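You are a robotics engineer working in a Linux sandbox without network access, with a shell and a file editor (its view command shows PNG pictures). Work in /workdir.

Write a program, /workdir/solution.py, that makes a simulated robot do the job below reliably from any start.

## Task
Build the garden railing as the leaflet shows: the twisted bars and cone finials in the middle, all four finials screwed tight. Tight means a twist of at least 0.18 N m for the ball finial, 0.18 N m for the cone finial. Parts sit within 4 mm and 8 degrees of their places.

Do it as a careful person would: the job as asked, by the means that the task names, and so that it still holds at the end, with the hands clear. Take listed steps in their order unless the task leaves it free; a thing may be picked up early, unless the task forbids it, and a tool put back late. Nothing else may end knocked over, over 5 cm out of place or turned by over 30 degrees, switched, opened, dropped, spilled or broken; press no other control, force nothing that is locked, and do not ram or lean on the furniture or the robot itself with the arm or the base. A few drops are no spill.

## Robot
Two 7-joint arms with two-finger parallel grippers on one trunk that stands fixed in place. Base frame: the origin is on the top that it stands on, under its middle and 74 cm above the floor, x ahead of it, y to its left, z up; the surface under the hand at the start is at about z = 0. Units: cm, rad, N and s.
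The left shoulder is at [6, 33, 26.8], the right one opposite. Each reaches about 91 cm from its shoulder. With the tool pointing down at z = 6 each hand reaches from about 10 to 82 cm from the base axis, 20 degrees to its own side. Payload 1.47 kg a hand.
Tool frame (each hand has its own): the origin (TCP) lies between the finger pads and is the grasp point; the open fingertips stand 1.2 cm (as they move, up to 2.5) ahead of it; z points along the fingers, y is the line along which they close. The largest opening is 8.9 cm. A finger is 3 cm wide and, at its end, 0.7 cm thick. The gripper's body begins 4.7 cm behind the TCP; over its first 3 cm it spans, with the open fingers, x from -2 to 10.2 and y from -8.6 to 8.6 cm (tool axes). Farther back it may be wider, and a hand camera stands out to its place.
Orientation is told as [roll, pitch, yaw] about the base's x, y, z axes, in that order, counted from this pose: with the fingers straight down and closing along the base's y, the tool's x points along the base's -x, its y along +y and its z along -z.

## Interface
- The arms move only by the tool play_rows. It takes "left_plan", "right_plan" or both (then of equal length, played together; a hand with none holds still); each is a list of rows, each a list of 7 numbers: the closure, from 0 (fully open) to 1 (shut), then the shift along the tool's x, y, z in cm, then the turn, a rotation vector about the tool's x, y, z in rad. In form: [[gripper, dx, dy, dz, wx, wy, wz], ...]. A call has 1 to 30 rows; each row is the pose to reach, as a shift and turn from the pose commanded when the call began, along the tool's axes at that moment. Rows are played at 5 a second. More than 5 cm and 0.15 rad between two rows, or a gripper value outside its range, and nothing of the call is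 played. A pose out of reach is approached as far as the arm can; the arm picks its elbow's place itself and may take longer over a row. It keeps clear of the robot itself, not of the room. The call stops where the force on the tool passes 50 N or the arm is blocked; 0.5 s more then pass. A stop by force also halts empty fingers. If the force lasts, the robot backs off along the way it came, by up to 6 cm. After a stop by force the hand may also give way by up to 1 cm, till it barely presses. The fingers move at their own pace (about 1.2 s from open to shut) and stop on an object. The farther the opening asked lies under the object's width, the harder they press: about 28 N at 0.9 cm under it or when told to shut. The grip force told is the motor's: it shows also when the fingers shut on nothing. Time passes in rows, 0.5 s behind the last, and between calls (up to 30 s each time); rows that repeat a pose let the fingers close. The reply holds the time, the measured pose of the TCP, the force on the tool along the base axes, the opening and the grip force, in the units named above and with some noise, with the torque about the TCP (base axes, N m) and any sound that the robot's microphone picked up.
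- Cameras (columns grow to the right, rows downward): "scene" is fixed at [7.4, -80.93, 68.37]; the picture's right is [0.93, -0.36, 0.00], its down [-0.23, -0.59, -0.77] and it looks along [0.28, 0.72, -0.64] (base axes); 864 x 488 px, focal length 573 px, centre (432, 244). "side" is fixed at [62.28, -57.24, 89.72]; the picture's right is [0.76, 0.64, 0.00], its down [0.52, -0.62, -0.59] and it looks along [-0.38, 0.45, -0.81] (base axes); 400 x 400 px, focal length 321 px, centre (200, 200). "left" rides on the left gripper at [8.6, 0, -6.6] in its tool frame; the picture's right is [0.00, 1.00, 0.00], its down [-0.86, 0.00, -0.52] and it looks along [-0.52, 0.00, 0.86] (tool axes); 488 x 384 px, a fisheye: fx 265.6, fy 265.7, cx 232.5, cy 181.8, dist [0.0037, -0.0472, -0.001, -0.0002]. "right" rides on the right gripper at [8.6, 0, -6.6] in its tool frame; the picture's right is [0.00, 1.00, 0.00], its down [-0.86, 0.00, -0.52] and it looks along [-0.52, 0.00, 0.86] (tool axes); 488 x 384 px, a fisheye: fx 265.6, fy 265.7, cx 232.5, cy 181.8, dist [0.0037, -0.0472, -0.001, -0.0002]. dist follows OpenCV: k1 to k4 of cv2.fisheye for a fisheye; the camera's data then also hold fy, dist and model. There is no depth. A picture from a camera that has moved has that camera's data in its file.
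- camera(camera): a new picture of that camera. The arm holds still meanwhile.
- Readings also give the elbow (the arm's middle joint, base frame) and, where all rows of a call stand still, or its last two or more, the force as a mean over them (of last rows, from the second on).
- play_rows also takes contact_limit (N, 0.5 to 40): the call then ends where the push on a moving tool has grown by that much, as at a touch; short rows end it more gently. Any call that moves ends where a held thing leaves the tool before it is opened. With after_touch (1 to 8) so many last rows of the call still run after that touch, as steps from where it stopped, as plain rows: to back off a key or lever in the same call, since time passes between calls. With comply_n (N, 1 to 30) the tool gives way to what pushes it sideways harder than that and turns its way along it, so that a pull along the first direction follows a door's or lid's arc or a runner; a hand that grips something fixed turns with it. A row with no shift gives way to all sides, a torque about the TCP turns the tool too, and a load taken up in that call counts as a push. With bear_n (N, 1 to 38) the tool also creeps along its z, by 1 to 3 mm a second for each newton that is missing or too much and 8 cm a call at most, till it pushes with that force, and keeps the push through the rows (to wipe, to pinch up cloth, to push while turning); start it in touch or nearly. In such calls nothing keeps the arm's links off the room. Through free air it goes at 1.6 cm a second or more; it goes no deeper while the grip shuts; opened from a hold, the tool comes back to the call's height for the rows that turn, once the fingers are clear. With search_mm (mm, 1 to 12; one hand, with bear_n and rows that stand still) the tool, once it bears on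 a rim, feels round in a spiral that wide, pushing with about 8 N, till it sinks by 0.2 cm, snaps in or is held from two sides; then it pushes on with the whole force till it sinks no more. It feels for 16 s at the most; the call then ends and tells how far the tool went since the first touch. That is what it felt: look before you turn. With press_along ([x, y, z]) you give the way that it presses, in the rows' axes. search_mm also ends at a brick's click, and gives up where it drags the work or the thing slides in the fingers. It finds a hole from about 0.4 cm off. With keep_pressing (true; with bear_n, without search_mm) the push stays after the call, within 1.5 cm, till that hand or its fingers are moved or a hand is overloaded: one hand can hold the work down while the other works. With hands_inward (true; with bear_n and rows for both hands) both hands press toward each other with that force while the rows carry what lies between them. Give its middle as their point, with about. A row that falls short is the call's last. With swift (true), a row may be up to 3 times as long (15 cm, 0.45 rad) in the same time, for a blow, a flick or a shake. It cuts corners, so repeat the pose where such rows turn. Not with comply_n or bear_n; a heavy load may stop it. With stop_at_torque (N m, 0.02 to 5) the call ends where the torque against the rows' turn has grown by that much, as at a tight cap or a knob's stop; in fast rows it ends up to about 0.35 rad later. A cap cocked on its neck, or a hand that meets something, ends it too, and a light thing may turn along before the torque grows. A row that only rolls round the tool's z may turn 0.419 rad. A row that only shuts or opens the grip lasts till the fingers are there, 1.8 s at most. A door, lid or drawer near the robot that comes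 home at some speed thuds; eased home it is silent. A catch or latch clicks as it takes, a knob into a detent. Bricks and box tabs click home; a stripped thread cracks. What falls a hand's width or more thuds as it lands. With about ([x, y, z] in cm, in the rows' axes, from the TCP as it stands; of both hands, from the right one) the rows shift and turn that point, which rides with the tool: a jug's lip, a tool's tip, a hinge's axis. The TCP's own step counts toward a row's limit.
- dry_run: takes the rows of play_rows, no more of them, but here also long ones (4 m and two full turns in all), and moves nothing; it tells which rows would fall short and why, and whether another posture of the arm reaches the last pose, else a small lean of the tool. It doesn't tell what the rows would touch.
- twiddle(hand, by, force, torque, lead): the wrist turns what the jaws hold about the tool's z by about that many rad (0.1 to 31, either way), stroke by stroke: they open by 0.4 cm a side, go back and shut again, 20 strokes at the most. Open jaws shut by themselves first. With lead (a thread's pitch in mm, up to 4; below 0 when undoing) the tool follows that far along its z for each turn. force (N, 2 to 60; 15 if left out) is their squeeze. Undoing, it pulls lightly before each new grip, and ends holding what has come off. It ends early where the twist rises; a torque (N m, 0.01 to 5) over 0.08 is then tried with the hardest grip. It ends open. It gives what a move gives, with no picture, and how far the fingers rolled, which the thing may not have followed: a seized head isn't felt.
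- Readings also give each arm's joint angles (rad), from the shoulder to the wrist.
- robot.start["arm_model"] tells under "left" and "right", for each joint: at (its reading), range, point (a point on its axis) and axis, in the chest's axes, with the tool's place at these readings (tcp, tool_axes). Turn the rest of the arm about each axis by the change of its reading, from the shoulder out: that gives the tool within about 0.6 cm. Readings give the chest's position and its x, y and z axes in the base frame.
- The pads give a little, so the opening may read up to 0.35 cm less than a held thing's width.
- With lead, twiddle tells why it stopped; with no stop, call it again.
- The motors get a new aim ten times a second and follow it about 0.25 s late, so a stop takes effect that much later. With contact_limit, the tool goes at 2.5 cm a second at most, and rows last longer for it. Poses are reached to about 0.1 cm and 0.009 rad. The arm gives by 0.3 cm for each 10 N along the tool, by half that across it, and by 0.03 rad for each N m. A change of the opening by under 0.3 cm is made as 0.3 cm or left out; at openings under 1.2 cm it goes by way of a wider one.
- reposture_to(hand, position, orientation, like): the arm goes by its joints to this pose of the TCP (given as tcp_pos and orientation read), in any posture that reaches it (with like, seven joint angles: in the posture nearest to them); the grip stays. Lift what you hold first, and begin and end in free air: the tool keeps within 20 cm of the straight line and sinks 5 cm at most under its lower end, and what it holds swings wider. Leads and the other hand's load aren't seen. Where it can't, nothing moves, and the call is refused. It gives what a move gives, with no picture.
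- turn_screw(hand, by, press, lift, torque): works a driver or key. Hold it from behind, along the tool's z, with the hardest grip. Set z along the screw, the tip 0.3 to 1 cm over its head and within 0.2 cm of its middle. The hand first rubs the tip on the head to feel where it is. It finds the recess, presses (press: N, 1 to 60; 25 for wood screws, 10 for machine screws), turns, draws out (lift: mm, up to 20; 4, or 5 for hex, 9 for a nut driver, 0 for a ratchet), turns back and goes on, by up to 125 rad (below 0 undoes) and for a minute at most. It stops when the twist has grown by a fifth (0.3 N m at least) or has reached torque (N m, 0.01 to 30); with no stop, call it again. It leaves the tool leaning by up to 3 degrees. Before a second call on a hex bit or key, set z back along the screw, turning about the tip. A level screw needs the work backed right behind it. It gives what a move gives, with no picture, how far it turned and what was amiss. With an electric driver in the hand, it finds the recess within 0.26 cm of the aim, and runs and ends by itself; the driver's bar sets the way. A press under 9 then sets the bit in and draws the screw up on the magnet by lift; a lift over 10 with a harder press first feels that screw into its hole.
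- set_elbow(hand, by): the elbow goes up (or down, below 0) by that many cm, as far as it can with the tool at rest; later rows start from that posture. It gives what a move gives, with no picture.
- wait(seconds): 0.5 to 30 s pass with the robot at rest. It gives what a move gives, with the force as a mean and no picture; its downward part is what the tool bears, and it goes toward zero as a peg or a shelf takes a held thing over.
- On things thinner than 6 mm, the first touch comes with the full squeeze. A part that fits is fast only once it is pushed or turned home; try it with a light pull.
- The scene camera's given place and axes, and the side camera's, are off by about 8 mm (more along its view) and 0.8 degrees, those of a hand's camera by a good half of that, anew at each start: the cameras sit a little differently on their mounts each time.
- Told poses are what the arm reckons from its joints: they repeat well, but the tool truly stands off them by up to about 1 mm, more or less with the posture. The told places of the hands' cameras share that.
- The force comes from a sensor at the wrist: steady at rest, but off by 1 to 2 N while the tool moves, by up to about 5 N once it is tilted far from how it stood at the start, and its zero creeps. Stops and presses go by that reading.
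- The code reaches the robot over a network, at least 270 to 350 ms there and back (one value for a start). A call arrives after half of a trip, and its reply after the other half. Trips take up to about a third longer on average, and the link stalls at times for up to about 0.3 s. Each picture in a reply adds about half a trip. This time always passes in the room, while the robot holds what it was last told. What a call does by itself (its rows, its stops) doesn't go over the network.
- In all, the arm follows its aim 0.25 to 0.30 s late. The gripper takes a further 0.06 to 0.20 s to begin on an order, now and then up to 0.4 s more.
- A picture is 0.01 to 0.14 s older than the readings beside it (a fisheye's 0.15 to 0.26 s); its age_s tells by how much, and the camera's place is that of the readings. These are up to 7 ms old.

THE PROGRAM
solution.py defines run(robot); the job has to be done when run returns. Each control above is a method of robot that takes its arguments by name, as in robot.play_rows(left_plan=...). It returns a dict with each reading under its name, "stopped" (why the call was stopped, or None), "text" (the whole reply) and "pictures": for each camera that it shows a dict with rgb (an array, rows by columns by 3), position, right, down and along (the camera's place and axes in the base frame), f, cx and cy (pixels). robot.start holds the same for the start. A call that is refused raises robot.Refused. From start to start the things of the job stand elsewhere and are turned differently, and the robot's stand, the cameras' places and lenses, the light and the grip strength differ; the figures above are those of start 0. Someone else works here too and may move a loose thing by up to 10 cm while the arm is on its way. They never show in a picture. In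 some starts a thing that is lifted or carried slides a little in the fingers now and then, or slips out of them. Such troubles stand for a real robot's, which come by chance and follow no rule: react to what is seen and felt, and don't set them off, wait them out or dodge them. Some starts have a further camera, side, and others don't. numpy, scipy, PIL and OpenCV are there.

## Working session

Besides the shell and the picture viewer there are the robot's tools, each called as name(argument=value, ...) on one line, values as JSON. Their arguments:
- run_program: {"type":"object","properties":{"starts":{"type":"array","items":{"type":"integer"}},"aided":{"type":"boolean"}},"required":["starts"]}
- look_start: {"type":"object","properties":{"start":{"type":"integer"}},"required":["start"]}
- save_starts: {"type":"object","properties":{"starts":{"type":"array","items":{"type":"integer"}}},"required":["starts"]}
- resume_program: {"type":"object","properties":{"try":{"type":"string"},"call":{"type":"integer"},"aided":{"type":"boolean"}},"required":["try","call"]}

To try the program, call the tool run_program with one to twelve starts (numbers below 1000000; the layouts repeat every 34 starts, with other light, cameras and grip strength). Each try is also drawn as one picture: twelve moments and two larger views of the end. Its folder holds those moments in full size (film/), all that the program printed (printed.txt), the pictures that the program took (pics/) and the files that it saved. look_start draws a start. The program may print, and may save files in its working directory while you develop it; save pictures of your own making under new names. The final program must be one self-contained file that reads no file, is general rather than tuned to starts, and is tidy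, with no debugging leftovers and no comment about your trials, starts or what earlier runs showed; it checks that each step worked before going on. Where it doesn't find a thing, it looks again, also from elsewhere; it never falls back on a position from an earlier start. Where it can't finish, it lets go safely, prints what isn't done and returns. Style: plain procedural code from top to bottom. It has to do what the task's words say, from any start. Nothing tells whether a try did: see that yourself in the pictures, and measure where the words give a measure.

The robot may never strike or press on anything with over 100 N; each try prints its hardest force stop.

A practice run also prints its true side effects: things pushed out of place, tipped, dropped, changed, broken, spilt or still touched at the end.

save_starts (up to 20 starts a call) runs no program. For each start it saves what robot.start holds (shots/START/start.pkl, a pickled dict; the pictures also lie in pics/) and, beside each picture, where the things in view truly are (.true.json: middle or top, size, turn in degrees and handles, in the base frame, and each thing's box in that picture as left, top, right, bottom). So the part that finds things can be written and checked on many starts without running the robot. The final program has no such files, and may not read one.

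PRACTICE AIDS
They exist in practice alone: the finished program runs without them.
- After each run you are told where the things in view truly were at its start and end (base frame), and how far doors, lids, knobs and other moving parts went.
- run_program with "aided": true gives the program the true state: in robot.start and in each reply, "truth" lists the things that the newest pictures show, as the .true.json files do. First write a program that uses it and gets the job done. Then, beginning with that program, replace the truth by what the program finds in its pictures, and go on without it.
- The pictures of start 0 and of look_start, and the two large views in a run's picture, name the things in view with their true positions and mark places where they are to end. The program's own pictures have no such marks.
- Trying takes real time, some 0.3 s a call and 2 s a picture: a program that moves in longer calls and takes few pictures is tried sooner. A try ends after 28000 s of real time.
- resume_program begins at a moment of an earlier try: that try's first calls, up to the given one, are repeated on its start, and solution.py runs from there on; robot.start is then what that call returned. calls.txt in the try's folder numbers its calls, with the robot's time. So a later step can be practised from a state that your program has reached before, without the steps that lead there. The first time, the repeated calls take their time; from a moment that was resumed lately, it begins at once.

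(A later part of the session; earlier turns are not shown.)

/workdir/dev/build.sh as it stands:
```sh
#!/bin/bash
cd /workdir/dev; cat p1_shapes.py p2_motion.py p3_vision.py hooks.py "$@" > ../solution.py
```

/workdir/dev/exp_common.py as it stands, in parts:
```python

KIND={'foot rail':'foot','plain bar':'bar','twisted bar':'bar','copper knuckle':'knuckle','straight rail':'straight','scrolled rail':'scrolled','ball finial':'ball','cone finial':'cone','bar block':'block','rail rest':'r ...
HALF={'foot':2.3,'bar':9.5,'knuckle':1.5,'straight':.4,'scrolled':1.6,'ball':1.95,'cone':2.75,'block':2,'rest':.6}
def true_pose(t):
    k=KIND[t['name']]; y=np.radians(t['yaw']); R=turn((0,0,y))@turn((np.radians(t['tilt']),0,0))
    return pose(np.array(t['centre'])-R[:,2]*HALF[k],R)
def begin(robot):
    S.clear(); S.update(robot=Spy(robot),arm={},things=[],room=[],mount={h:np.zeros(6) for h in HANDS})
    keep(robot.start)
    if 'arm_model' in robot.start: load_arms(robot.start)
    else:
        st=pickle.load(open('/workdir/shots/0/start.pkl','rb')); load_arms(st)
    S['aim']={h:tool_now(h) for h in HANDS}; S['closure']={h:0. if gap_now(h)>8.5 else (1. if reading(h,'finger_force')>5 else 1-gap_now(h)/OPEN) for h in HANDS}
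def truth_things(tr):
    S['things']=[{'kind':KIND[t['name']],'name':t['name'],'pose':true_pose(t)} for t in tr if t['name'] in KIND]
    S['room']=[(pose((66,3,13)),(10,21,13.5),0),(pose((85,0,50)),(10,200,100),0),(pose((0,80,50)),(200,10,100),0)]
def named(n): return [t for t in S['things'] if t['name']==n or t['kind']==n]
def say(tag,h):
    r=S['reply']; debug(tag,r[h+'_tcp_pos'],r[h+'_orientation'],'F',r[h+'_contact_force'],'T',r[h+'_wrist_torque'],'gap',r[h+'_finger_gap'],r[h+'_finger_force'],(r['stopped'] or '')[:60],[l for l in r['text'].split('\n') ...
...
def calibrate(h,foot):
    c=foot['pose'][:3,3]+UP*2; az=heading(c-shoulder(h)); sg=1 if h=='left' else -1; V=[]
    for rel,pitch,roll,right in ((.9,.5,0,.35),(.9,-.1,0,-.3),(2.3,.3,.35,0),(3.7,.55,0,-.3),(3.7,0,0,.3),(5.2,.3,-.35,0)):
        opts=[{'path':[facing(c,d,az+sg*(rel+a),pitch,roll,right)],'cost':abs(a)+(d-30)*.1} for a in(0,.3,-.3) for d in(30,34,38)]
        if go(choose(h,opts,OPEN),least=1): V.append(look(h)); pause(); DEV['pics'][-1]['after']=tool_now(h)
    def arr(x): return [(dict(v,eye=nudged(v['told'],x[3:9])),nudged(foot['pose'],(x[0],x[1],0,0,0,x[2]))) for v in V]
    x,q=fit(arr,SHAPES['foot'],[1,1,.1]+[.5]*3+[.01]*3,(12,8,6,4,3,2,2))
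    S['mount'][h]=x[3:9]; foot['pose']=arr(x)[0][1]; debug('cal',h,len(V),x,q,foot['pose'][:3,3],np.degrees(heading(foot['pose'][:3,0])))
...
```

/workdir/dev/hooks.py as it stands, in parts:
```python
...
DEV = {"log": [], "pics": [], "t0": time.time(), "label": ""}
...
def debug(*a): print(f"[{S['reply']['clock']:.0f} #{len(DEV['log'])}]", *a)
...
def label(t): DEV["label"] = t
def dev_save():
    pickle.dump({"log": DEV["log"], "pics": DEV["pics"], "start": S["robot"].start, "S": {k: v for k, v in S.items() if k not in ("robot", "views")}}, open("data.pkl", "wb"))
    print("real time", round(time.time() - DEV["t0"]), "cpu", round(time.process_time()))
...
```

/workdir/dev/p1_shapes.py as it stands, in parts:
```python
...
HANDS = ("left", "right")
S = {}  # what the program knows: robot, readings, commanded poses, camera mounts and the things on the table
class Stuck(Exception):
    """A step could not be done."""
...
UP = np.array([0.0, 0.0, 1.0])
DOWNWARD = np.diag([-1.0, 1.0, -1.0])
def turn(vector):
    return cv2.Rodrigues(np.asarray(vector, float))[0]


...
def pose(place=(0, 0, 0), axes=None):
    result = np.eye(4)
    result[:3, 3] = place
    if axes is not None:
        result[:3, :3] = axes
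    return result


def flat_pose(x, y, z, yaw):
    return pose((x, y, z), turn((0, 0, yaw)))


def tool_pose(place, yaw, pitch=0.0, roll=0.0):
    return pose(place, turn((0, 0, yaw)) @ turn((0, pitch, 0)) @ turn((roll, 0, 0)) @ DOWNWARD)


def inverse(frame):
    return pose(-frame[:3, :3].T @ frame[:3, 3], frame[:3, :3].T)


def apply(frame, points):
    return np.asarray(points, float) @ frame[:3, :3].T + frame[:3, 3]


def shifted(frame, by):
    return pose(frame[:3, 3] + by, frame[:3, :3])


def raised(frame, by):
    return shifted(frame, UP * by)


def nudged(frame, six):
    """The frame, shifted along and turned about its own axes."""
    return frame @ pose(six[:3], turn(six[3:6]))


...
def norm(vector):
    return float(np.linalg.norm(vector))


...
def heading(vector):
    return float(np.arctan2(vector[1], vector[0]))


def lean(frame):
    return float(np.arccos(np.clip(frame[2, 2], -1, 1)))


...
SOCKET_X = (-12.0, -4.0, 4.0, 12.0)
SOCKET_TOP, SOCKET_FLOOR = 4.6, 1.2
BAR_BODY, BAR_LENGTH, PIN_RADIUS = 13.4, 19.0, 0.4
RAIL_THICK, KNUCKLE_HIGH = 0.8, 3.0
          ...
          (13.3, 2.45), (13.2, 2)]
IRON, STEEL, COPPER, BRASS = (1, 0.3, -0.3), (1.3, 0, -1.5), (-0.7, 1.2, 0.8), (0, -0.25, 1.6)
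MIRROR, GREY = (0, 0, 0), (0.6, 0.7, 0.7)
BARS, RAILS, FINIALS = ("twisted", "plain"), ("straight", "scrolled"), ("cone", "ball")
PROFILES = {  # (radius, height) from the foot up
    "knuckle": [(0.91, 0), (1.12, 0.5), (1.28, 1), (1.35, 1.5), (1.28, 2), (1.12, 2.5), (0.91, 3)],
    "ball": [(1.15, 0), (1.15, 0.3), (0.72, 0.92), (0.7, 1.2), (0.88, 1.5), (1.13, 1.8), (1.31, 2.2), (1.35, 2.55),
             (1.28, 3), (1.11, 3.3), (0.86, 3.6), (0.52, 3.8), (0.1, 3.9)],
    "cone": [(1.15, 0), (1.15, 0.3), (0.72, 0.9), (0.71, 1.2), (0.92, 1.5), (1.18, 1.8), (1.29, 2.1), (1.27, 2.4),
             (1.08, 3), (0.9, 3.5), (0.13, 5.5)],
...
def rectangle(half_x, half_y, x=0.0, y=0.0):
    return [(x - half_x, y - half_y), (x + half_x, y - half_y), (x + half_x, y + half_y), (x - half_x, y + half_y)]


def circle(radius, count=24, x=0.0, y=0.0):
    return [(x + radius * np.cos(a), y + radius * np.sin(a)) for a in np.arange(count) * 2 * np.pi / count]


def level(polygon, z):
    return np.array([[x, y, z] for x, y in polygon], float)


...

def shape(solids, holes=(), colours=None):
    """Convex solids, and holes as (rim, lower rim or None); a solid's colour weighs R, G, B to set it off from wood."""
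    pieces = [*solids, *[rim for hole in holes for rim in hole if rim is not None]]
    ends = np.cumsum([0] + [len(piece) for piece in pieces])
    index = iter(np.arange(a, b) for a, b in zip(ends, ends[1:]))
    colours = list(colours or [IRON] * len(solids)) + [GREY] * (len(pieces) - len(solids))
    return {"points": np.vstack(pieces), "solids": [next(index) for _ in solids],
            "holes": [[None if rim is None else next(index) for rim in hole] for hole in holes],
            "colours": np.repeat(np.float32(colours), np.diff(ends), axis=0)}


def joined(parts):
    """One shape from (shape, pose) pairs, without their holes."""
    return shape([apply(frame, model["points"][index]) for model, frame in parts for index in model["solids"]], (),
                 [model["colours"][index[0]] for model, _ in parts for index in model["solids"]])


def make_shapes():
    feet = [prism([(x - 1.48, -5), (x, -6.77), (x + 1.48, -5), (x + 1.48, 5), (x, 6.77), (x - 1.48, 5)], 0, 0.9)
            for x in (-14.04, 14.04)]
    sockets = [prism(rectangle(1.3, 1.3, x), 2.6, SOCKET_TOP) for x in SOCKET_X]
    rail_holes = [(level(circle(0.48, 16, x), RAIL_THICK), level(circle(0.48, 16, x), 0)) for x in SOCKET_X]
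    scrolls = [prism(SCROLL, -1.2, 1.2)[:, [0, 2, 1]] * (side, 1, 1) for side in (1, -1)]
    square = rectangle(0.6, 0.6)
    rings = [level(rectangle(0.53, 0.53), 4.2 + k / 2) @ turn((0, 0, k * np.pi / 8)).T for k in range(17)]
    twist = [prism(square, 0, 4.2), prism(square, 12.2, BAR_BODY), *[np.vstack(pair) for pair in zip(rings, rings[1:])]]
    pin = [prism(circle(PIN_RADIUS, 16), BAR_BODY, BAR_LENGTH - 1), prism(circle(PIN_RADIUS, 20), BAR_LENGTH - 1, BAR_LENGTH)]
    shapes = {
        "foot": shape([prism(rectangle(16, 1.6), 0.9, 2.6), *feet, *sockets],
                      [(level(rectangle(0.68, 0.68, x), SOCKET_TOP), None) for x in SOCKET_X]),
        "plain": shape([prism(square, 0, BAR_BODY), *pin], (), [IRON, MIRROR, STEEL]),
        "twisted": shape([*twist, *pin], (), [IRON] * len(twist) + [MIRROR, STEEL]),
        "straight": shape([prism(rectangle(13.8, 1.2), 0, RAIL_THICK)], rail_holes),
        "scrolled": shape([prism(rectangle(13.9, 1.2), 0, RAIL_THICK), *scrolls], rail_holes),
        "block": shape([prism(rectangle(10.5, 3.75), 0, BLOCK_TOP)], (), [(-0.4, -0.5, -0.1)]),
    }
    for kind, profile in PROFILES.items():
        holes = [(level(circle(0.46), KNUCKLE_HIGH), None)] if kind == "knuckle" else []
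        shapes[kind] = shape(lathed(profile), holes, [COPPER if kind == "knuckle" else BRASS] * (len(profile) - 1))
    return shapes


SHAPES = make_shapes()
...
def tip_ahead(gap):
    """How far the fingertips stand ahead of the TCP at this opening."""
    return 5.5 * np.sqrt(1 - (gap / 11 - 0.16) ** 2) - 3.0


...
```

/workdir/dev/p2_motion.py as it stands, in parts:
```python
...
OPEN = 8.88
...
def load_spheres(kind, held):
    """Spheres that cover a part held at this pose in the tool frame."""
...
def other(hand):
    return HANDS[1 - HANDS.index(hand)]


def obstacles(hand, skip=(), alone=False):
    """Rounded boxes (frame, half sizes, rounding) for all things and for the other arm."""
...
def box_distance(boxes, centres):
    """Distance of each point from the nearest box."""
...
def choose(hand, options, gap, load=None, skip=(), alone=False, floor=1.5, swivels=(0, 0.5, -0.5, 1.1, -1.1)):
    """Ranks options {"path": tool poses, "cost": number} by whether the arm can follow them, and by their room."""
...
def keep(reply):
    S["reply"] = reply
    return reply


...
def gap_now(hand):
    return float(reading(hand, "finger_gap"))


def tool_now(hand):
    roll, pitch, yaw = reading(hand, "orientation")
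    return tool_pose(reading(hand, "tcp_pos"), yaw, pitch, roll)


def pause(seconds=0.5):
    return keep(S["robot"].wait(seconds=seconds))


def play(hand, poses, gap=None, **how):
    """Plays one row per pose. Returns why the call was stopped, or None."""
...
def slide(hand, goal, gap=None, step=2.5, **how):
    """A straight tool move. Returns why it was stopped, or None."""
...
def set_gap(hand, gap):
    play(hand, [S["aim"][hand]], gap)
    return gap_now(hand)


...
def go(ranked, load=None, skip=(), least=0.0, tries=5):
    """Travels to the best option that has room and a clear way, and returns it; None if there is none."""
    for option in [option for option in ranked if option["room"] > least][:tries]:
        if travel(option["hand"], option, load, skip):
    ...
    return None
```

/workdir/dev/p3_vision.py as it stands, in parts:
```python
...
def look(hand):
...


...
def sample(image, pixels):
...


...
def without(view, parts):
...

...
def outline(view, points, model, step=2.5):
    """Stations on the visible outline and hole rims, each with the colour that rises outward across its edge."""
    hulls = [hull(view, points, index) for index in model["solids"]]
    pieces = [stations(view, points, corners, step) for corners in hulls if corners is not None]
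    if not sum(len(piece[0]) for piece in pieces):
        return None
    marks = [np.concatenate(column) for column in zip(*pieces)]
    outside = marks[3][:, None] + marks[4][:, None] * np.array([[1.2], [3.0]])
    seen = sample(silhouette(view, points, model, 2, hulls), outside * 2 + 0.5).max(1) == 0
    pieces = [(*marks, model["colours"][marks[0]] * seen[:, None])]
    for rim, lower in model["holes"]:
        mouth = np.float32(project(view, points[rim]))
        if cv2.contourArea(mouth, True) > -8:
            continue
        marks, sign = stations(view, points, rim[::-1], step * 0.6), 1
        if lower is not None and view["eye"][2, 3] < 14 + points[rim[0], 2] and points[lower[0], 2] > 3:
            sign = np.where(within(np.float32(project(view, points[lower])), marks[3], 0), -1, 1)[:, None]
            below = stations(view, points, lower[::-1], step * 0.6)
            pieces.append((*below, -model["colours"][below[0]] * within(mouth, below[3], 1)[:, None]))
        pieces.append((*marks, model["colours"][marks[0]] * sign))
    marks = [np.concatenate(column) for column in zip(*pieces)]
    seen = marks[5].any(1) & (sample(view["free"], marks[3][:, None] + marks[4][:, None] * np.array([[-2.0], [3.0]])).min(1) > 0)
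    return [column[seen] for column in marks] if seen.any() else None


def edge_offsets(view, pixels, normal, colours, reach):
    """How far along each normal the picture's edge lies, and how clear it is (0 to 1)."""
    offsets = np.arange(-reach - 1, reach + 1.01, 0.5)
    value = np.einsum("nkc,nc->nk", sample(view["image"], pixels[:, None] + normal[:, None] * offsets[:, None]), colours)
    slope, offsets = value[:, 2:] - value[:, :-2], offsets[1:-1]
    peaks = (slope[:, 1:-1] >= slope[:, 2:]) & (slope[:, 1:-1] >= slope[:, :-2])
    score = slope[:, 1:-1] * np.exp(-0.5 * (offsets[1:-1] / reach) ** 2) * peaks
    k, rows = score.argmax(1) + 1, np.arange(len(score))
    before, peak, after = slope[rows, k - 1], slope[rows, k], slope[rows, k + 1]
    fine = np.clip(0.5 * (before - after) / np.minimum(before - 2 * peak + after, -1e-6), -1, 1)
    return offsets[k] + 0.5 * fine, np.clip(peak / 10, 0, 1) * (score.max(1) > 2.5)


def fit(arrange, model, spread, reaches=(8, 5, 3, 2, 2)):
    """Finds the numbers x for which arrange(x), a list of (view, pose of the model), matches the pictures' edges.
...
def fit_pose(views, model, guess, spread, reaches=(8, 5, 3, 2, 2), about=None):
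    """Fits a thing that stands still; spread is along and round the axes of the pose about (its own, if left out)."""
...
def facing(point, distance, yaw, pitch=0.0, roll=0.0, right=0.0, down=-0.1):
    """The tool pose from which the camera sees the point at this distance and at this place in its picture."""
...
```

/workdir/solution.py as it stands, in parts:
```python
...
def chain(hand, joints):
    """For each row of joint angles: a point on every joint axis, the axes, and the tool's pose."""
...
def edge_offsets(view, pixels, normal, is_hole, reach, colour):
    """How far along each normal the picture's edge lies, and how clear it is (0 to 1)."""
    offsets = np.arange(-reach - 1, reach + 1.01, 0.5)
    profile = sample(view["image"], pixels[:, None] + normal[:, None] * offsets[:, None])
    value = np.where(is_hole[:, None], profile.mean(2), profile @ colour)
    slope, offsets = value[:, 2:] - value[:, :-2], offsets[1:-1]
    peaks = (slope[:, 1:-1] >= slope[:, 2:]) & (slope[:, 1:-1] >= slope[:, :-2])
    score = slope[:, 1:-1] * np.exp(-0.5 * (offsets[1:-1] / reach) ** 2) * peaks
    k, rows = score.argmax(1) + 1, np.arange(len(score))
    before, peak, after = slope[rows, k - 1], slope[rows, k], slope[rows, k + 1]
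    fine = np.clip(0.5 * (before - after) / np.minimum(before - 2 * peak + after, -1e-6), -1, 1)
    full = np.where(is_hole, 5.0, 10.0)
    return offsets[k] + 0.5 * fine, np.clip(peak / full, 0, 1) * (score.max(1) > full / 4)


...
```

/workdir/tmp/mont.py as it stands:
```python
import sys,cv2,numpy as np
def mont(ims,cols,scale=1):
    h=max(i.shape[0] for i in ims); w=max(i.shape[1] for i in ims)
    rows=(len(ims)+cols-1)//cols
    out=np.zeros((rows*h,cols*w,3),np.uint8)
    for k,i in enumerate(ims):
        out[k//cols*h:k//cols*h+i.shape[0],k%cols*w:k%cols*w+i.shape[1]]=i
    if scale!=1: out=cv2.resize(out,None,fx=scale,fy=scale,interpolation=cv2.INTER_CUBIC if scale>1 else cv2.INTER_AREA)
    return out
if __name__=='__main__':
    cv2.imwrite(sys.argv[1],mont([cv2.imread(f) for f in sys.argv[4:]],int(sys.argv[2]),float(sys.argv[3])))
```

```bash
cd /workdir; python3 - <<'EOF'
s=open('dev/p1_shapes.py').read()
s=s.replace('''IRON, STEEL, COPPER, BRASS = (1, 0.3, -0.3), (1.3, 0, -1.5), (-0.7, 1.2, 0.8), (0, -0.25, 1.6)
MIRROR, GREY = (0, 0, 0), (0.6, 0.7, 0.7)''','''# Edge colours weigh the rise of R, G and B from a part to the wood round it; the fourth number weighs any change.
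IRON, COPPER, BRASS = (1, 0.3, -0.3, 0), (-0.7, 1.2, 0.8, 0), (0, -0.25, 1.6, 0)
STEEL, MIRROR, HOLE, PINE = (0, 0, 0, 1), (0, 0, 0, 0), (0.6, 0.7, 0.7, 0), (-0.4, -0.5, -0.1, 0)''')
s=s.replace('''def shape(solids, holes=(), colours=None):
    """Convex solids, and holes as (rim, lower rim or None); a solid's colour weighs R, G, B to set it off from wood."""''','''def shape(solids, holes=(), colours=None, rim_colour=HOLE):
    """Convex solids with their edge colours, and holes as (rim, lower rim or None)."""''')
s=s.replace("[GREY] * (len(pieces)","[rim_colour] * (len(pieces)").replace("[(-0.4, -0.5, -0.1)]","[PINE]")
s=s.replace('''        "block": shape(''','''        "pin": shape(pin, [(level(circle(PIN_RADIUS, 20), BAR_LENGTH), None)], [MIRROR, STEEL], STEEL),
        "block": shape(''')
open('dev/p1_shapes.py','w').write(s)
s=open('dev/p3_vision.py').read()
s=s.replace(''' and view["eye"][2, 3] < 14 + points[rim[0], 2] and points[lower[0], 2] > 3:''',':')
s=s.replace('''    value = np.einsum("nkc,nc->nk", sample(view["image"], pixels[:, None] + normal[:, None] * offsets[:, None]), colours)
    slope, offsets = value[:, 2:] - value[:, :-2], offsets[1:-1]
''','''    profile = sample(view["image"], pixels[:, None] + normal[:, None] * offsets[:, None])
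    rise, offsets = profile[:, 2:] - profile[:, :-2], offsets[1:-1]
    slope = np.einsum("nkc,nc->nk", rise, colours[:, :3]) + np.linalg.norm(rise, axis=2) * colours[:, 3:]
''')
open('dev/p3_vision.py','w').write(s)
s=open('dev/exp_common.py').read()
s=s.replace("'plain bar':'bar','twisted bar':'bar'","'plain bar':'plain','twisted bar':'twisted'").replace("'bar':9.5","'plain':9.5,'twisted':9.5")
s=s.replace("R=turn((0,0,y))@turn((np.radians(t['tilt']),0,0))","R=turn((0,0,y))@turn((np.radians(t['tilt']),0,0))")
open('dev/exp_common.py','w').write(s)
EOF
cat > dev/p5_steps.py <<'EOF'


# ---------------------------------------------------------------- the railing as it grows

STEPS = [("twisted", -4.0), ("twisted", 4.0), ("plain", -12.0), ("plain", 12.0), ("straight", 0.0),
         *[("knuckle", x) for x in SOCKET_X], ("scrolled", 0.0),
         ("cone", -4.0), ("cone", 4.0), ("ball", -12.0), ("ball", 12.0)]
PIN_TOP = SOCKET_FLOOR + BAR_LENGTH
SEAT_Z = {"twisted": 1.2, "plain": 1.2, "straight": 14.6, "knuckle": 15.4, "scrolled": 18.4, "cone": 19.2, "ball": 19.2}
GRIPS = {  # height of the gripped point on the upright part, its width there, and how far the fingertips go past it
    "twisted": (16.1, 0.8, 2.47), "plain": (16.1, 0.8, 2.47), "straight": (0.4, 2.4, 0.6), "scrolled": (0.4, 2.4, 0.6),
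    "knuckle": (1.5, 2.7, 0.9), "ball": (2.55, 2.7, 0.9), "cone": (2.2, 2.58, 0.9)}
SYMMETRY = {"twisted": 4, "plain": 4, "straight": 2, "scrolled": 2, "knuckle": 12, "ball": 12, "cone": 12}


def foot():
    return S["foot"]["pose"]


def built():
    return [thing for thing in S["things"] if "seat" in thing]


def loose(kind):
    return [thing for thing in S["things"] if thing["kind"] == kind and "seat" not in thing]


def move_foot(frame):
    S["foot"]["pose"] = frame
    for thing in built():
        thing["pose"] = frame @ thing["seat"]


def drawn(things):
    return [(SHAPES[thing["kind"]], thing["pose"]) for thing in things if thing["kind"] in SHAPES and thing["pose"] is not None]


def besides(*things):
    return [thing for thing in S["things"] if not any(thing is left_out for left_out in things)]


def railing_shape():
    return joined([(SHAPES["foot"], np.eye(4))] + [(SHAPES[thing["kind"]], thing["seat"]) for thing in built()])


def entry_z(kind):
    return SOCKET_TOP if kind in BARS else PIN_TOP


def spins(kind):
    return [2 * np.pi * k / SYMMETRY[kind] for k in range(SYMMETRY[kind])]


def lying(thing):
    return lean(thing["pose"]) > 0.9


# ---------------------------------------------------------------- taking a part

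def holds(thing):
    """Ways to hold a thing: its pose in the tool frame (held), the gripped point and width, and the tool poses."""
    kind, frame = thing["kind"], thing["pose"]
    height, width, bite = GRIPS[kind]
    if not lying(thing):
        tips = apply(frame, level(rectangle(1.5, width / 2 + 0.7), height - bite))
        bite -= max(0.12 - tips[:, 2].min(), 0) / frame[2, 2]
        held = pose((0, 0, tip_ahead(width) - bite + height), DOWNWARD)
        return [{"held": held, "height": height, "width": width, "cost": 0.0,
                 "tools": [frame @ flat_pose(0, 0, 0, spin) @ inverse(held) for spin in spins(kind)]}]
    if kind in BARS:
        height, width = 9.5, 1.35
    tilts = [(0.55, 1), (0.8, 1), (1.0, 1)] if kind in BARS else [
        (0.0, 1), (0.0, -1), (0.4, -1), (0.56, -1), (0.5, 1), (0.95, 1), (1.05, 1), (1.15, 1)]
    ends = [frame]
    if kind == "knuckle":
        ends.append(frame @ pose((0, 0, KNUCKLE_HIGH), DOWNWARD))
    ways = []
    for tilt, camera_side in tilts:
        for end in ends:
            tool = tool_pose(apply(end, (0, 0, height)), heading(end[:3, 2]), tilt) @ flat_pose(0, 0, 0, np.pi * (camera_side < 0))
            tool = tool @ pose((0.6 * camera_side * np.sin(tilt), 0, 0.9 - tip_ahead(width)))
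            tool = raised(tool, max(0.15 - apply(tool, level(rectangle(1.5, 1), tip_ahead(width)))[:, 2].min(), 0))
            own = inverse(tool) @ end
            if kind not in BARS:
                own = own @ flat_pose(0, 0, 0, heading(own[1, :2]) - np.pi / 2)
            ways.append({"held": own, "height": height, "width": width, "cost": 0.0, "tools": [tool]})
    return ways


def approach(thing, tool):
    """Tool poses from which the thing is looked at and taken."""
    if thing["kind"] in BARS and not lying(thing):
        return [tool @ pose((0, 0, -8)), tool]
    return [raised(tool @ pose((0, 0, -5)), 3), tool @ pose((0, 0, -3)), tool]


def seatings(kind, held, x):
    """Tool paths that show the seat from both sides, and then bring the held part into it."""
    options = []
    for spin in spins(kind):
        seated = foot() @ flat_pose(x, 0, SEAT_Z[kind], spin) @ inverse(held)
        above = raised(seated, entry_z(kind) + 1.3 - SEAT_Z[kind])
        along = abs(np.cos(spin))
        options.append({"path": [*sightings(above), above, seated], "spin": spin, "cost": 0.5 * along * (kind not in RAILS)})
    return options


def sightings(tool):
    across = tool[:3, 1]
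    back = np.cross(across, UP) * np.sign(np.cross(across, UP) @ (tool[:3, 0] + 0.5 * tool[:3, 2]))
    return [shifted(tool, -2.5 * back + side * 3.0 * across) for side in (1, -1)]


def plan_carry(thing, deliveries):
    """Picks a hand and a hold with which the thing can be both taken and delivered; best first."""
    plans = []
    for hand in HANDS:
        for hold in holds(thing):
            hold["open"] = hold["width"] + 2.6
            takes = choose(hand, [{"path": approach(thing, tool), "cost": 0.0} for tool in hold["tools"]],
                           hold["open"], skip=[thing], alone=True)
            takes = [option for option in takes if option["room"] > 0]
            gives = takes and choose(hand, deliveries(hold["held"]), hold["width"] + 1, skip=[thing], alone=True)
            if takes and gives and gives[0]["room"] > 0:
                plans.append(dict(hold, hand=hand, takes=takes, score=takes[0]["score"] + gives[0]["score"] - hold["cost"]
                                  - 0.5 * (hand != S["busy"])))
    return sorted(plans, key=lambda plan: -plan["score"])


def refit(thing, views, reaches=(10, 6, 4, 3, 2, 2)):
    """Fits a resting thing anew. Returns its pose and the quality."""
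    kind, frame = thing["kind"], thing["pose"]
    views = [without(view, drawn(besides(thing))) for view in views]
    about = pose(apply(frame, (0, 0, 4 if kind in BARS else GRIPS[kind][0])))
    spin = 0 if kind in PROFILES and not lying(thing) else 0.2
    tilt = 0.03 if kind in BARS else 0
    return fit_pose(views, SHAPES[kind], frame, (0.7, 0.7, 0, tilt, tilt, spin), reaches, about)


def take(thing, plan):
    """Grips the thing and lifts it. Returns the hold, or None if the thing was not where it was thought to be."""
    hand = plan["hand"]
    employ(hand)
    set_gap(hand, plan["open"])
    option = go(plan["takes"])
    if option is None:
        return None
    own, views = inverse(thing["pose"]) @ option["path"][-1], []
    for k in range(len(option["path"]) - 1):
        if slide(hand, approach(thing, thing["pose"] @ own)[k]):
            return None
        label("take " + thing["kind"])
        views = [look(hand)]
        frame, quality = refit(thing, views)
        debug("refit", thing["kind"], frame[:3, 3] - thing["pose"][:3, 3], round(quality, 2))
        if quality < 0.3:
            return None
        thing["pose"] = frame
    grip = thing["pose"] @ own
    if slide(hand, grip, step=0.5, contact_limit=5):
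        say("touch", hand)
        slide(hand, raised(S["aim"][hand], 6))
        return None
    if abs(set_gap(hand, 0) - plan["width"]) > 0.45:
        say("bad grip", hand)
        set_gap(hand, plan["open"])
        slide(hand, raised(grip, 6))
        return None
    say("grip", hand)
    way = thing["pose"][:3, 2] if thing["kind"] in BARS and not lying(thing) else UP
    thing["pose"] = None
    slide(hand, shifted(grip, way * 5), step=1.0)
    return dict(plan, kind=thing["kind"], gap=gap_now(hand))


# ---------------------------------------------------------------- putting a part in its place

def holding(hold):
    return gap_now(hold["hand"]) > hold["width"] - 0.5


def measure_held(hold, views):
    """Fits the part's pose in the fingers anew. Returns the quality."""
    kind, held = hold["kind"], hold["held"]
    views = [without(view, drawn(S["things"])) for view in views]
    about, back = held @ pose((0, 0, hold["height"])), pose((0, 0, -hold["height"]))
    spin = 0.2 if kind in BARS else 0.01 if kind in RAILS else 1e-5

    def attempt(depth, pitch):
        x, quality = fit(lambda x: [(view, view["tool"] @ nudged(about, x) @ back) for view in views], SHAPES[kind],
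                         (0.3, 0.1, depth, 0.01, pitch, spin), (8, 5, 3, 2, 2))
        debug("held", kind, x, round(quality, 2))
        return x, quality

    x, quality = attempt(0.3, 0.05)
    if abs(x[2]) < 0.2:
        x, quality = attempt(0.01, 0.05 if kind not in PROFILES or abs(x[4]) > 0.05 else 0.005)
    hold["held"] = nudged(about, x) @ back
    return quality


def measure_seat(hold, views, x):
    """Fits the railing anew, and returns the frame of the foot as it is best taken for this seat."""
    kind = hold["kind"]
    views = [without(view, [(SHAPES[kind], view["tool"] @ hold["held"])]) for view in views]
    if kind in BARS:
        clear = [without(view, drawn(besides(S["foot"]))) for view in views]
        frame, quality = fit_pose(clear, SHAPES["foot"], foot(), (0.5, 0.5, 0, 0, 0, 0.03))
        debug("seat", (inverse(foot()) @ frame)[:3, 3], round(quality, 2))
        move_foot(frame)
        return frame
    clear = [without(view, drawn(besides(S["foot"], *built()))) for view in views]
    frame, quality = fit_pose(clear, railing_shape(), foot(), (0.5, 0.5, 0, 0, 0, 0.03))
    debug("seat", (inverse(foot()) @ frame)[:3, 3], round(quality, 2))
    move_foot(frame)
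    if kind in RAILS:
        x = 4 * np.sign((inverse(frame) @ views[0]["eye"])[0, 3])
    pin = frame @ pose((x, 0, SOCKET_FLOOR))
    found, quality = fit_pose(views, SHAPES["pin"], pin, (0.15, 0.15, 0.03, 0, 0, 0), (4, 3, 2, 2))
    debug("pin", (inverse(pin) @ found)[:3, 3], round(quality, 2))
    return shifted(frame, found[:3, 3] - pin[:3, 3]) if quality > 0.5 else frame


def held_height(hold):
    return (tool_now(hold["hand"]) @ hold["held"])[2, 3]


def thread_on(hold, seat):
    """Lowers the held part over the rim of its seat. Returns whether it went in."""
    hand, entry = hold["hand"], entry_z(hold["kind"])
    at_rim = raised(seat, entry - seat[2, 3]) @ inverse(hold["held"])
    slide(hand, raised(at_rim, 1.3))
    slide(hand, raised(at_rim, 0.4))
    pause()
    debug("over", (inverse(seat) @ tool_now(hand) @ hold["held"])[:2, 3])
    look(hand)
    stopped = slide(hand, raised(at_rim, -0.9), step=0.08, contact_limit=2.5)
    say(f"in {held_height(hold) - entry:.2f}", hand)
    if stopped and held_height(hold) > entry - 0.45 and hold["kind"] not in FINIALS:
        look(hand)
        play(hand, [S["aim"][hand]] * 3, bear_n=5, search_mm=3, press_along=[float(v) for v in -S["aim"][hand][2, :3]])
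        say(f"search {held_height(hold) - entry:.2f}", hand)
        debug("at", (inverse(seat) @ tool_now(hand) @ hold["held"])[:2, 3])
        slide(hand, raised(S["aim"][hand], entry - 0.9 - held_height(hold)), step=0.08, contact_limit=4) if held_height(hold) > entry - 0.8 else None
    return held_height(hold) < entry - 0.45 or hold["kind"] in FINIALS


def put(thing, hold, x):
    """Carries the held part to its seat and lowers it. Returns whether it sits there."""
    hand, kind = hold["hand"], hold["kind"]
    load = load_spheres(kind, hold["held"])
    option = go(choose(hand, seatings(kind, hold["held"], x), hold["width"] + 1), load)
    if option is None:
        raise Stuck(f"no way to the seat of the {kind}")
    for _ in range(3):
        views = []
        label("put " + kind)
        for spot in option["path"][:2]:
            slide(hand, spot)
            pause()
            views.append(look(hand))
        if not holding(hold):
            return False
        measure_held(hold, views)
        seat = measure_seat(hold, views, x) @ flat_pose(x, 0, SEAT_Z[kind], option["spin"])
        if thread_on(hold, seat):
            break
        slide(hand, raised(S["aim"][hand], 1.5))
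    else:
        raise Stuck(f"the {kind} does not go in")
    if kind in FINIALS:
        screw(hold, seat)
    else:
        slide(hand, raised(S["aim"][hand], SEAT_Z[kind] - 0.4 - held_height(hold)), step=0.25, contact_limit=5)
        say(f"down {held_height(hold) - SEAT_Z[kind]:.2f}", hand)
    set_gap(hand, hold["width"] + 1.6)
    thing["seat"] = flat_pose(x, 0, SEAT_Z[kind], 0)
    move_foot(foot())
    slide(hand, raised(S["aim"][hand], PIN_TOP + 9 - S["aim"][hand][2, 3]))
    look(hand)
    return True


def standings(kind, held, near):
    """Tool paths that stand a held part upright on a free spot of the table."""
    boxes = obstacles("left", alone=True)
    spots = np.array([(x, y, 1.5) for x in range(16, 70, 5) for y in range(-50, 51, 5)], float)
    room = box_distance(boxes, spots)
    cost = np.linalg.norm(spots - near, axis=1) / 20 - np.minimum(room, 12) / 3
    options = []
    for k in [k for k in np.argsort(cost) if room[k] > 5][:6]:
        for spin in spins(kind):
            frame = flat_pose(*spots[k, :2], 0, spin)
            tool = frame @ inverse(held)
            extra = np.clip(lean(tool @ pose(axes=DOWNWARD)) - (1.12 if tool[2, 0] > 0 else 0.56), 0, None)
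            if extra > 0.14:
                return []
            tool = pose(frame[:3, 3], turn(np.cross(tool[:3, 2], -UP) / norm(np.cross(tool[:3, 2], UP)) * extra)) @ pose(-frame[:3, 3]) @ tool
            tool = raised(tool, 1.15 * np.sin(extra))
            options.append({"path": [raised(tool, 4), tool, tool @ pose((0, 0, -4))], "cost": cost[k] - cost.min() + 5 * extra, "frame": frame})
    return options


def stand_up(thing, hold):
    hand, kind = hold["hand"], hold["kind"]
    load = load_spheres(kind, hold["held"])
    option = go(choose(hand, standings(kind, hold["held"], hold["near"]), hold["open"]), load)
    if option is None:
        raise Stuck(f"no spot to stand the {kind} on")
    label("stand " + kind)
    look(hand)
    slide(hand, raised(option["path"][1], 0.7))
    slide(hand, raised(option["path"][1], -0.4), step=0.08, contact_limit=2.5)
    say(f"stand {held_height(hold):.2f}", hand)
    look(hand)
    set_gap(hand, hold["open"])
    slide(hand, S["aim"][hand] @ pose((0, 0, -4)), step=1.0)
    thing["pose"] = option["frame"]
    slide(hand, raised(S["aim"][hand], 4))
    look(hand)


def employ(hand):
    """Parks the other arm high over its own base."""
    if S["busy"] != hand and not S["parked"][other(hand)]:
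        park(other(hand))
    S["busy"], S["parked"][hand] = hand, False


def park(hand):
    side = 1 if hand == "left" else -1
    options = [{"path": [tool_pose((x, 33 * side, z), -1.6 * side + np.pi, 0, roll * side)], "cost": 0.05 * (x - z)}
               for x in (30, 36) for z in (55, 62) for roll in (0, 0.6, 1.0)]
    option = go(choose(hand, options, gap_now(hand)), least=1)
    debug("park", hand, option and (option["path"][0][:3, 3], option["joints"]))
    S["parked"][hand] = True
EOF
cat > dev/e5.py <<'EOF'
def screw(hold, seat):
    hand=hold['hand']; kind=hold['kind']; label('screw')
    me=lambda:sorted([t for t in DEV['truth'] if kind in t['name']],key=lambda t:norm(np.array(t['centre'])-seat[:3,3]))[0]
    look(hand); debug('T',me()['foot_top_z'],me()['yaw'],me()['tilt'])
    for k in range(7):
        floor=21.75+tip_ahead(2.7)
        r=keep(S['robot'].twiddle(hand=hand,by=9.4,force=15,torque=.26,lead=1.0)); S['aim'][hand]=tool_now(hand); S['closure'][hand]=1-gap_now(hand)/OPEN
        say('tw',hand); look(hand); debug('T',me()['centre'],me()['foot_top_z'],me()['yaw'],me()['tilt'])
        if 'twist' in r['text']: break
        if kind=='ball' and S['aim'][hand][2,3]<floor+.15: slide(hand,raised(S['aim'][hand],floor+.15-S['aim'][hand][2,3]))
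def run(robot):
    begin(robot); S.update(busy=None,parked={h:False for h in HANDS})
    T=robot.start['truth']; truth_things(T)
    for t in T:
        if t['name']=='railing leaflet': S['room'][0]=(flat_pose(*t['centre'][:2],13,np.radians(t['yaw'])),(21,10,13.5),0)
    S['foot']=named('foot')[0]
    try: main()
    except Stuck as e: debug('STUCK',e)
    finally: dev_save()
def settle(thing,hand):
    # truth gives no tilt direction: try all
    if not lying(thing) or thing['kind'] not in FINIALS: return
    employ(hand); c=apply(thing['pose'],(0,0,HALF[thing['kind']]))
    go(choose(hand,[{'path':[facing(c,d,y)],'cost':d*.1} for y in np.arange(8)*np.pi/4 for d in (22,28,34)],gap_now(hand)),least=1); v=look(hand); best=[]
    for a in np.arange(12)*np.pi/6:
        R=turn((0,0,a))@turn((0,lean(thing['pose']),0)); t=dict(thing); thing['pose']=pose(c-R[:,2]*HALF[thing['kind']],R); best.append(refit(thing,[v]))
    thing['pose']=max(best,key=lambda b:b[1])[0]; debug('settle',[round(b[1],2) for b in best])
def main():
    for h in ('right','left'):
        employ(h); calibrate(h,S['foot'])
    for kind,x in STEPS:
        for attempt in range(4):
            thing=min(loose(kind),key=lambda t:norm(t['pose'][:3,3]-apply(foot(),(x,0,0))))
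            settle(thing,'left')
            if kind in FINIALS and lying(thing):
                near=thing['pose'][:3,3]
                plans=plan_carry(thing,lambda held:standings(kind,held,near))
                if not plans: raise Stuck('no plan stand')
                hold=take(thing,plans[0])
                if hold: stand_up(thing,dict(hold,near=near))
                continue
            plans=plan_carry(thing,lambda held:seatings(kind,held,x))
            if not plans: raise Stuck('no plan '+kind)
            debug('PLAN',kind,x,[(p['hand'],round(p['score'],1)) for p in plans[:3]])
            hold=take(thing,plans[0])
            if hold:
                if put(thing,hold,x): break
                raise Stuck('dropped')
        else: raise Stuck('attempts')
    park(S['busy'])
EOF
echo "p1_shapes.py p2_motion.py p3_vision.py hooks.py p5_steps.py exp_common.py" > dev/parts.txt
dev/build.sh p5_steps.py exp_common.py e5.py
cat > tmp/plan_test.py <<'EOF'
exec(open('/workdir/solution.py').read())
TR=pickle.load(open('/workdir/data/truth.pkl','rb'))
import sys
for s in map(int,sys.argv[1:]):
    class R: start=pickle.load(open(f'/workdir/shots/{s}/start.pkl','rb')); Refused=Exception
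    begin(R); S.update(busy=None); truth_things(TR[s]); S['foot']=named('foot')[0]
    if s: S['room']=[]
    out=[]; t0=time.time()
    for kind,x in STEPS:
        thing=min(loose(kind),key=lambda t:norm(t['pose'][:3,3]-apply(foot(),(x,0,0))))
        if kind in FINIALS and lying(thing):
            near=thing['pose'][:3,3]; plans=plan_carry(thing,lambda held:standings(kind,held,near))
            out.append('up:'+(f"{plans[0]['hand'][0]}{plans[0]['score']:.1f}/{len(plans)}" if plans else 'NONE'))
            thing['pose']=pose((near[0],near[1],0))
        plans=plan_carry(thing,lambda held:seatings(kind,held,x))
        out.append(kind[:2]+':'+(','.join(f"{p['hand'][0]}{p['score']:.1f}" for p in plans[:2]) or 'NONE'))
        thing['seat']=flat_pose(x,0,SEAT_Z[kind],0); move_foot(foot())
    print(s,' '.join(out),round(time.time()-t0))
EOF
python3 tmp/plan_test.py 0 3 7 17 25
```

```text
0 tw:l6.9 tw:l6.6 pl:l6.6 pl:l6.6 st:l6.3,r6.3 kn:l5.6,r4.9 kn:l5.6 kn:l5.3 kn:NONE sc:r6.1 up:l4.2/2 co:NONE up:l3.8/1 co:l5.6 up:NONE ba:l5.0,r4.4 up:NONE ba:NONE 5
3 tw:l6.9,r6.9 tw:l6.6 pl:l6.6,r6.6 pl:r6.1,l4.5 st:r5.8 kn:l5.6 kn:NONE kn:NONE kn:r5.0 sc:r6.3 co:l5.9 up:l5.1/2 co:NONE up:l6.1/7 ba:r5.0 up:l5.7/4 ba:r5.0 5
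7 tw:l5.3,r3.4 tw:l6.6 pl:NONE pl:l6.6,r6.5 st:NONE kn:r4.7 kn:l5.0,r3.8 kn:l5.6,r5.2 kn:r5.3 sc:r6.0 up:l5.1/1 co:r6.2,l5.9 up:NONE co:r4.5 ba:r4.8 ba:r4.6 3
17 tw:r6.8 tw:NONE pl:NONE pl:NONE st:l6.3,r6.2 kn:l5.0 kn:l5.6,r5.6 kn:NONE kn:NONE sc:r5.6 up:NONE co:l6.4,r6.4 co:l5.2 ba:NONE up:r6.3/4 ba:l5.0,r5.0 3
25 tw:l6.1 tw:l6.4 pl:l6.1 pl:l6.6 st:r5.4,l5.1 kn:NONE kn:r5.2,l5.2 kn:l5.5,r5.5 kn:l5.6 sc:r4.5,l4.5 co:l5.6 co:l6.4 ba:l3.6 ba:NONE 2
```

```bash
cd /workdir; python3 - <<'EOF'
s=open('tmp/plan_test.py').read()
s=s.replace("import sys\n","""import sys
def why(thing,deliv):
    o=[]
    for hand in HANDS:
        for hold in holds(thing):
            t=choose(hand,[{'path':approach(thing,tool),'cost':0} for tool in hold['tools']],hold['width']+2.6,skip=[thing],alone=True)
            D=deliv(hold['held']); g=choose(hand,D,hold['width']+1,skip=[thing],alone=True) if D else []
            f=lambda r:f"{max(x['room'] for x in r):.1f}" if r else '-'
            o.append(f"{hand[0]}:{f(t)}/{f(g) if D else 'x'}")
    print('   why',thing['kind'],thing['pose'][:3,3].round(),' '.join(o))
""")
s=s.replace("            thing['pose']=pose((near","            if not plans: why(thing,lambda held:standings(kind,held,near))\n            thing['pose']=pose((near")
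s=s.replace("        thing['seat']=","        if not plans: why(thing,lambda held:seatings(kind,held,x)); print('      to',apply(foot(),(x,0,0)).round())\n        thing['seat']=")
open('tmp/plan_test.py','w').write(s)
EOF
python3 tmp/plan_test.py 0 3 7 17 25 | grep -v '^[0-9]'
```

```text
   why knuckle [ 25. -43.   0.] l:-/1.1 r:-0.3/1.1
      to [16.  0.  0.]
   why cone [14. 24.  0.] l:-/1.6 r:-1.1/1.6
      to [32.  1.  0.]
   why ball [39. 15.  1.] l:-/x l:1.4/x l:-0.1/1.3 l:-4.1/2.2 l:-2.6/x l:-12.0/2.4 l:-14.0/2.5 l:-/2.6 r:0.4/x r:0.4/x r:-0.5/-1.2 r:-4.1/-0.1 r:-2.6/x r:-12.0/2.4 r:-14.0/2.5 r:-15.1/2.6
   why ball [28. 45.  1.] l:-2.6/x l:-2.6/x l:-/1.3 l:-/2.2 l:-/x l:-/2.4 l:-/2.5 l:-/2.6 r:-/x r:-/x r:-1.3/-1.2 r:-1.7/0.0 r:-1.0/x r:-3.9/2.4 r:-4.4/2.5 r:-4.6/2.6
   why ball [28. 45.  0.] l:-0.8/0.6 r:-/0.6
      to [16.  0.  0.]
   why knuckle [ 21. -34.   0.] l:-0.4/1.1 r:-/1.1
      to [27. -8.  0.]
   why knuckle [ 16. -37.   0.] l:-6.1/1.1 r:-/1.1
      to [19. -9.  0.]
   why cone [31. 34.  0.] l:-1.0/1.6 r:-/1.6
      to [19. -9.  0.]
   why plain [38. 10.  1.] l:6.2/- r:4.5/-0.7
      to [ 22. -39.   0.]
   why straight [ 40. -48.   1.] l:-/1.3 r:1.7/-0.1
      to [ 23. -27.   0.]
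   why cone [18. 25.  2.] l:-/x l:-/x l:-/x l:-/0.9 l:-/x l:-/x l:-/x l:-/2.0 r:-1.7/x r:-4.6/x r:-7.7/x r:-/0.9 r:-/x r:-/x r:-/x r:-/2.0
   why twisted [ 80. -17.   1.] l:-/3.7 r:-/3.7
      to [38. 15.  0.]
   why plain [ 66. -14.   1.] l:-/3.7 r:6.2/-
      to [54. 17.  0.]
   why plain [ 75. -16.   1.] l:-/3.7 r:-/3.7
      to [30. 14.  0.]
   why knuckle [9. 1. 0.] l:-1.6/1.1 r:-1.6/1.1
      to [38. 15.  0.]
   why knuckle [  7. -14.   0.] l:-1.0/1.1 r:-3.0/1.1
      to [30. 14.  0.]
   why cone [56. -4.  2.] l:2.2/x l:2.2/x l:2.0/x l:-0.7/0.9 l:0.4/x l:-4.1/x l:-3.2/x l:-2.2/2.0 r:2.2/x r:2.2/x r:2.0/x r:-/0.9 r:-/x r:-/x r:-/x r:-/2.0
   why ball [75.  3.  0.] l:-/0.6 r:-/-
      to [54. 17.  0.]
   why knuckle [4. 8. 0.] l:-1.1/1.1 r:-7.4/-
      to [26. 36.  0.]
   why ball [12. 49.  0.] l:-/0.6 r:-/0.6
      to [27. 12.  0.]
```

```bash
cd /workdir; python3 - <<'EOF'
exec(open('/workdir/solution.py').read())
class R: start=pickle.load(open(f'/workdir/shots/0/start.pkl','rb')); Refused=Exception
begin(R)
for h in HANDS:
    print(S['arm'][h]['range'].T)
    for q in ([0,0,0,0,0,0,0],[0,-.5,0,1.2,0,1.5,0],[0,-.6,0,1.6,0,1.2,0]):
        p,a,t=chain(h,np.array([q],float)); print(h,q,p[0][[1,3,5,6]].round(1).tolist(),t[0][:3,3].round(1),t[0][:3,2].round(2),t[0][:3,0].round(2))
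EOF
python3 tmp/mont.py tmp/a.png 2 0.85 shots/3/pics/000_scene.png shots/17/pics/000_scene.png shots/25/pics/000_scene.png shots/7/pics/000_scene.png
```

```text
[[-3.054 -2.025 -3.054 -0.052 -3.054 -1.658 -3.054]
 [ 3.054  2.059  3.054  3.159  3.054  3.107  3.054]]
left [0, 0, 0, 0, 0, 0, 0] [[6.0, 33.0, 26.8], [11.3, 33.0, 56.1], [3.5, 33.0, 90.3], [-4.1, 33.0, 100.0]] [ -4.1  33.  115. ] [-0. -0.  1.] [-1. -0. -0.]
left [0, -0.5, 0, 1.2, 0, 1.5, 0] [[6.0, 33.0, 26.8], [-3.4, 33.0, 55.0], [12.7, 33.0, 86.2], [25.0, 33.0, 86.6]] [37.1 33.  77.8] [ 0.81  0.   -0.59] [0.59 0.   0.81]
left [0, -0.6, 0, 1.6, 0, 1.2, 0] [[6.0, 33.0, 26.8], [-6.2, 33.0, 53.9], [18.4, 33.0, 79.0], [30.7, 33.0, 79.4]] [42.8 33.  70.6] [ 0.81  0.   -0.59] [0.59 0.   0.81]
[[-3.054 -2.025 -3.054 -0.052 -3.054 -1.658 -3.054]
 [ 3.054  2.059  3.054  3.159  3.054  3.107  3.054]]
right [0, 0, 0, 0, 0, 0, 0] [[6.0, -33.0, 26.8], [11.3, -33.0, 56.1], [3.5, -33.0, 90.3], [-4.1, -33.0, 100.0]] [ -4.1 -33.  115. ] [-0. -0.  1.] [-1. -0. -0.]
right [0, -0.5, 0, 1.2, 0, 1.5, 0] [[6.0, -33.0, 26.8], [-3.4, -33.0, 55.0], [12.7, -33.0, 86.2], [25.0, -33.0, 86.6]] [ 37.1 -33.   77.8] [ 0.81  0.   -0.59] [ 0.59 -0.    0.81]
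right [0, -0.6, 0, 1.6, 0, 1.2, 0] [[6.0, -33.0, 26.8], [-6.2, -33.0, 53.9], [18.4, -33.0, 79.0], [30.7, -33.0, 79.4]] [ 42.8 -33.   70.6] [ 0.81  0.   -0.59] [ 0.59 -0.    0.81]
```

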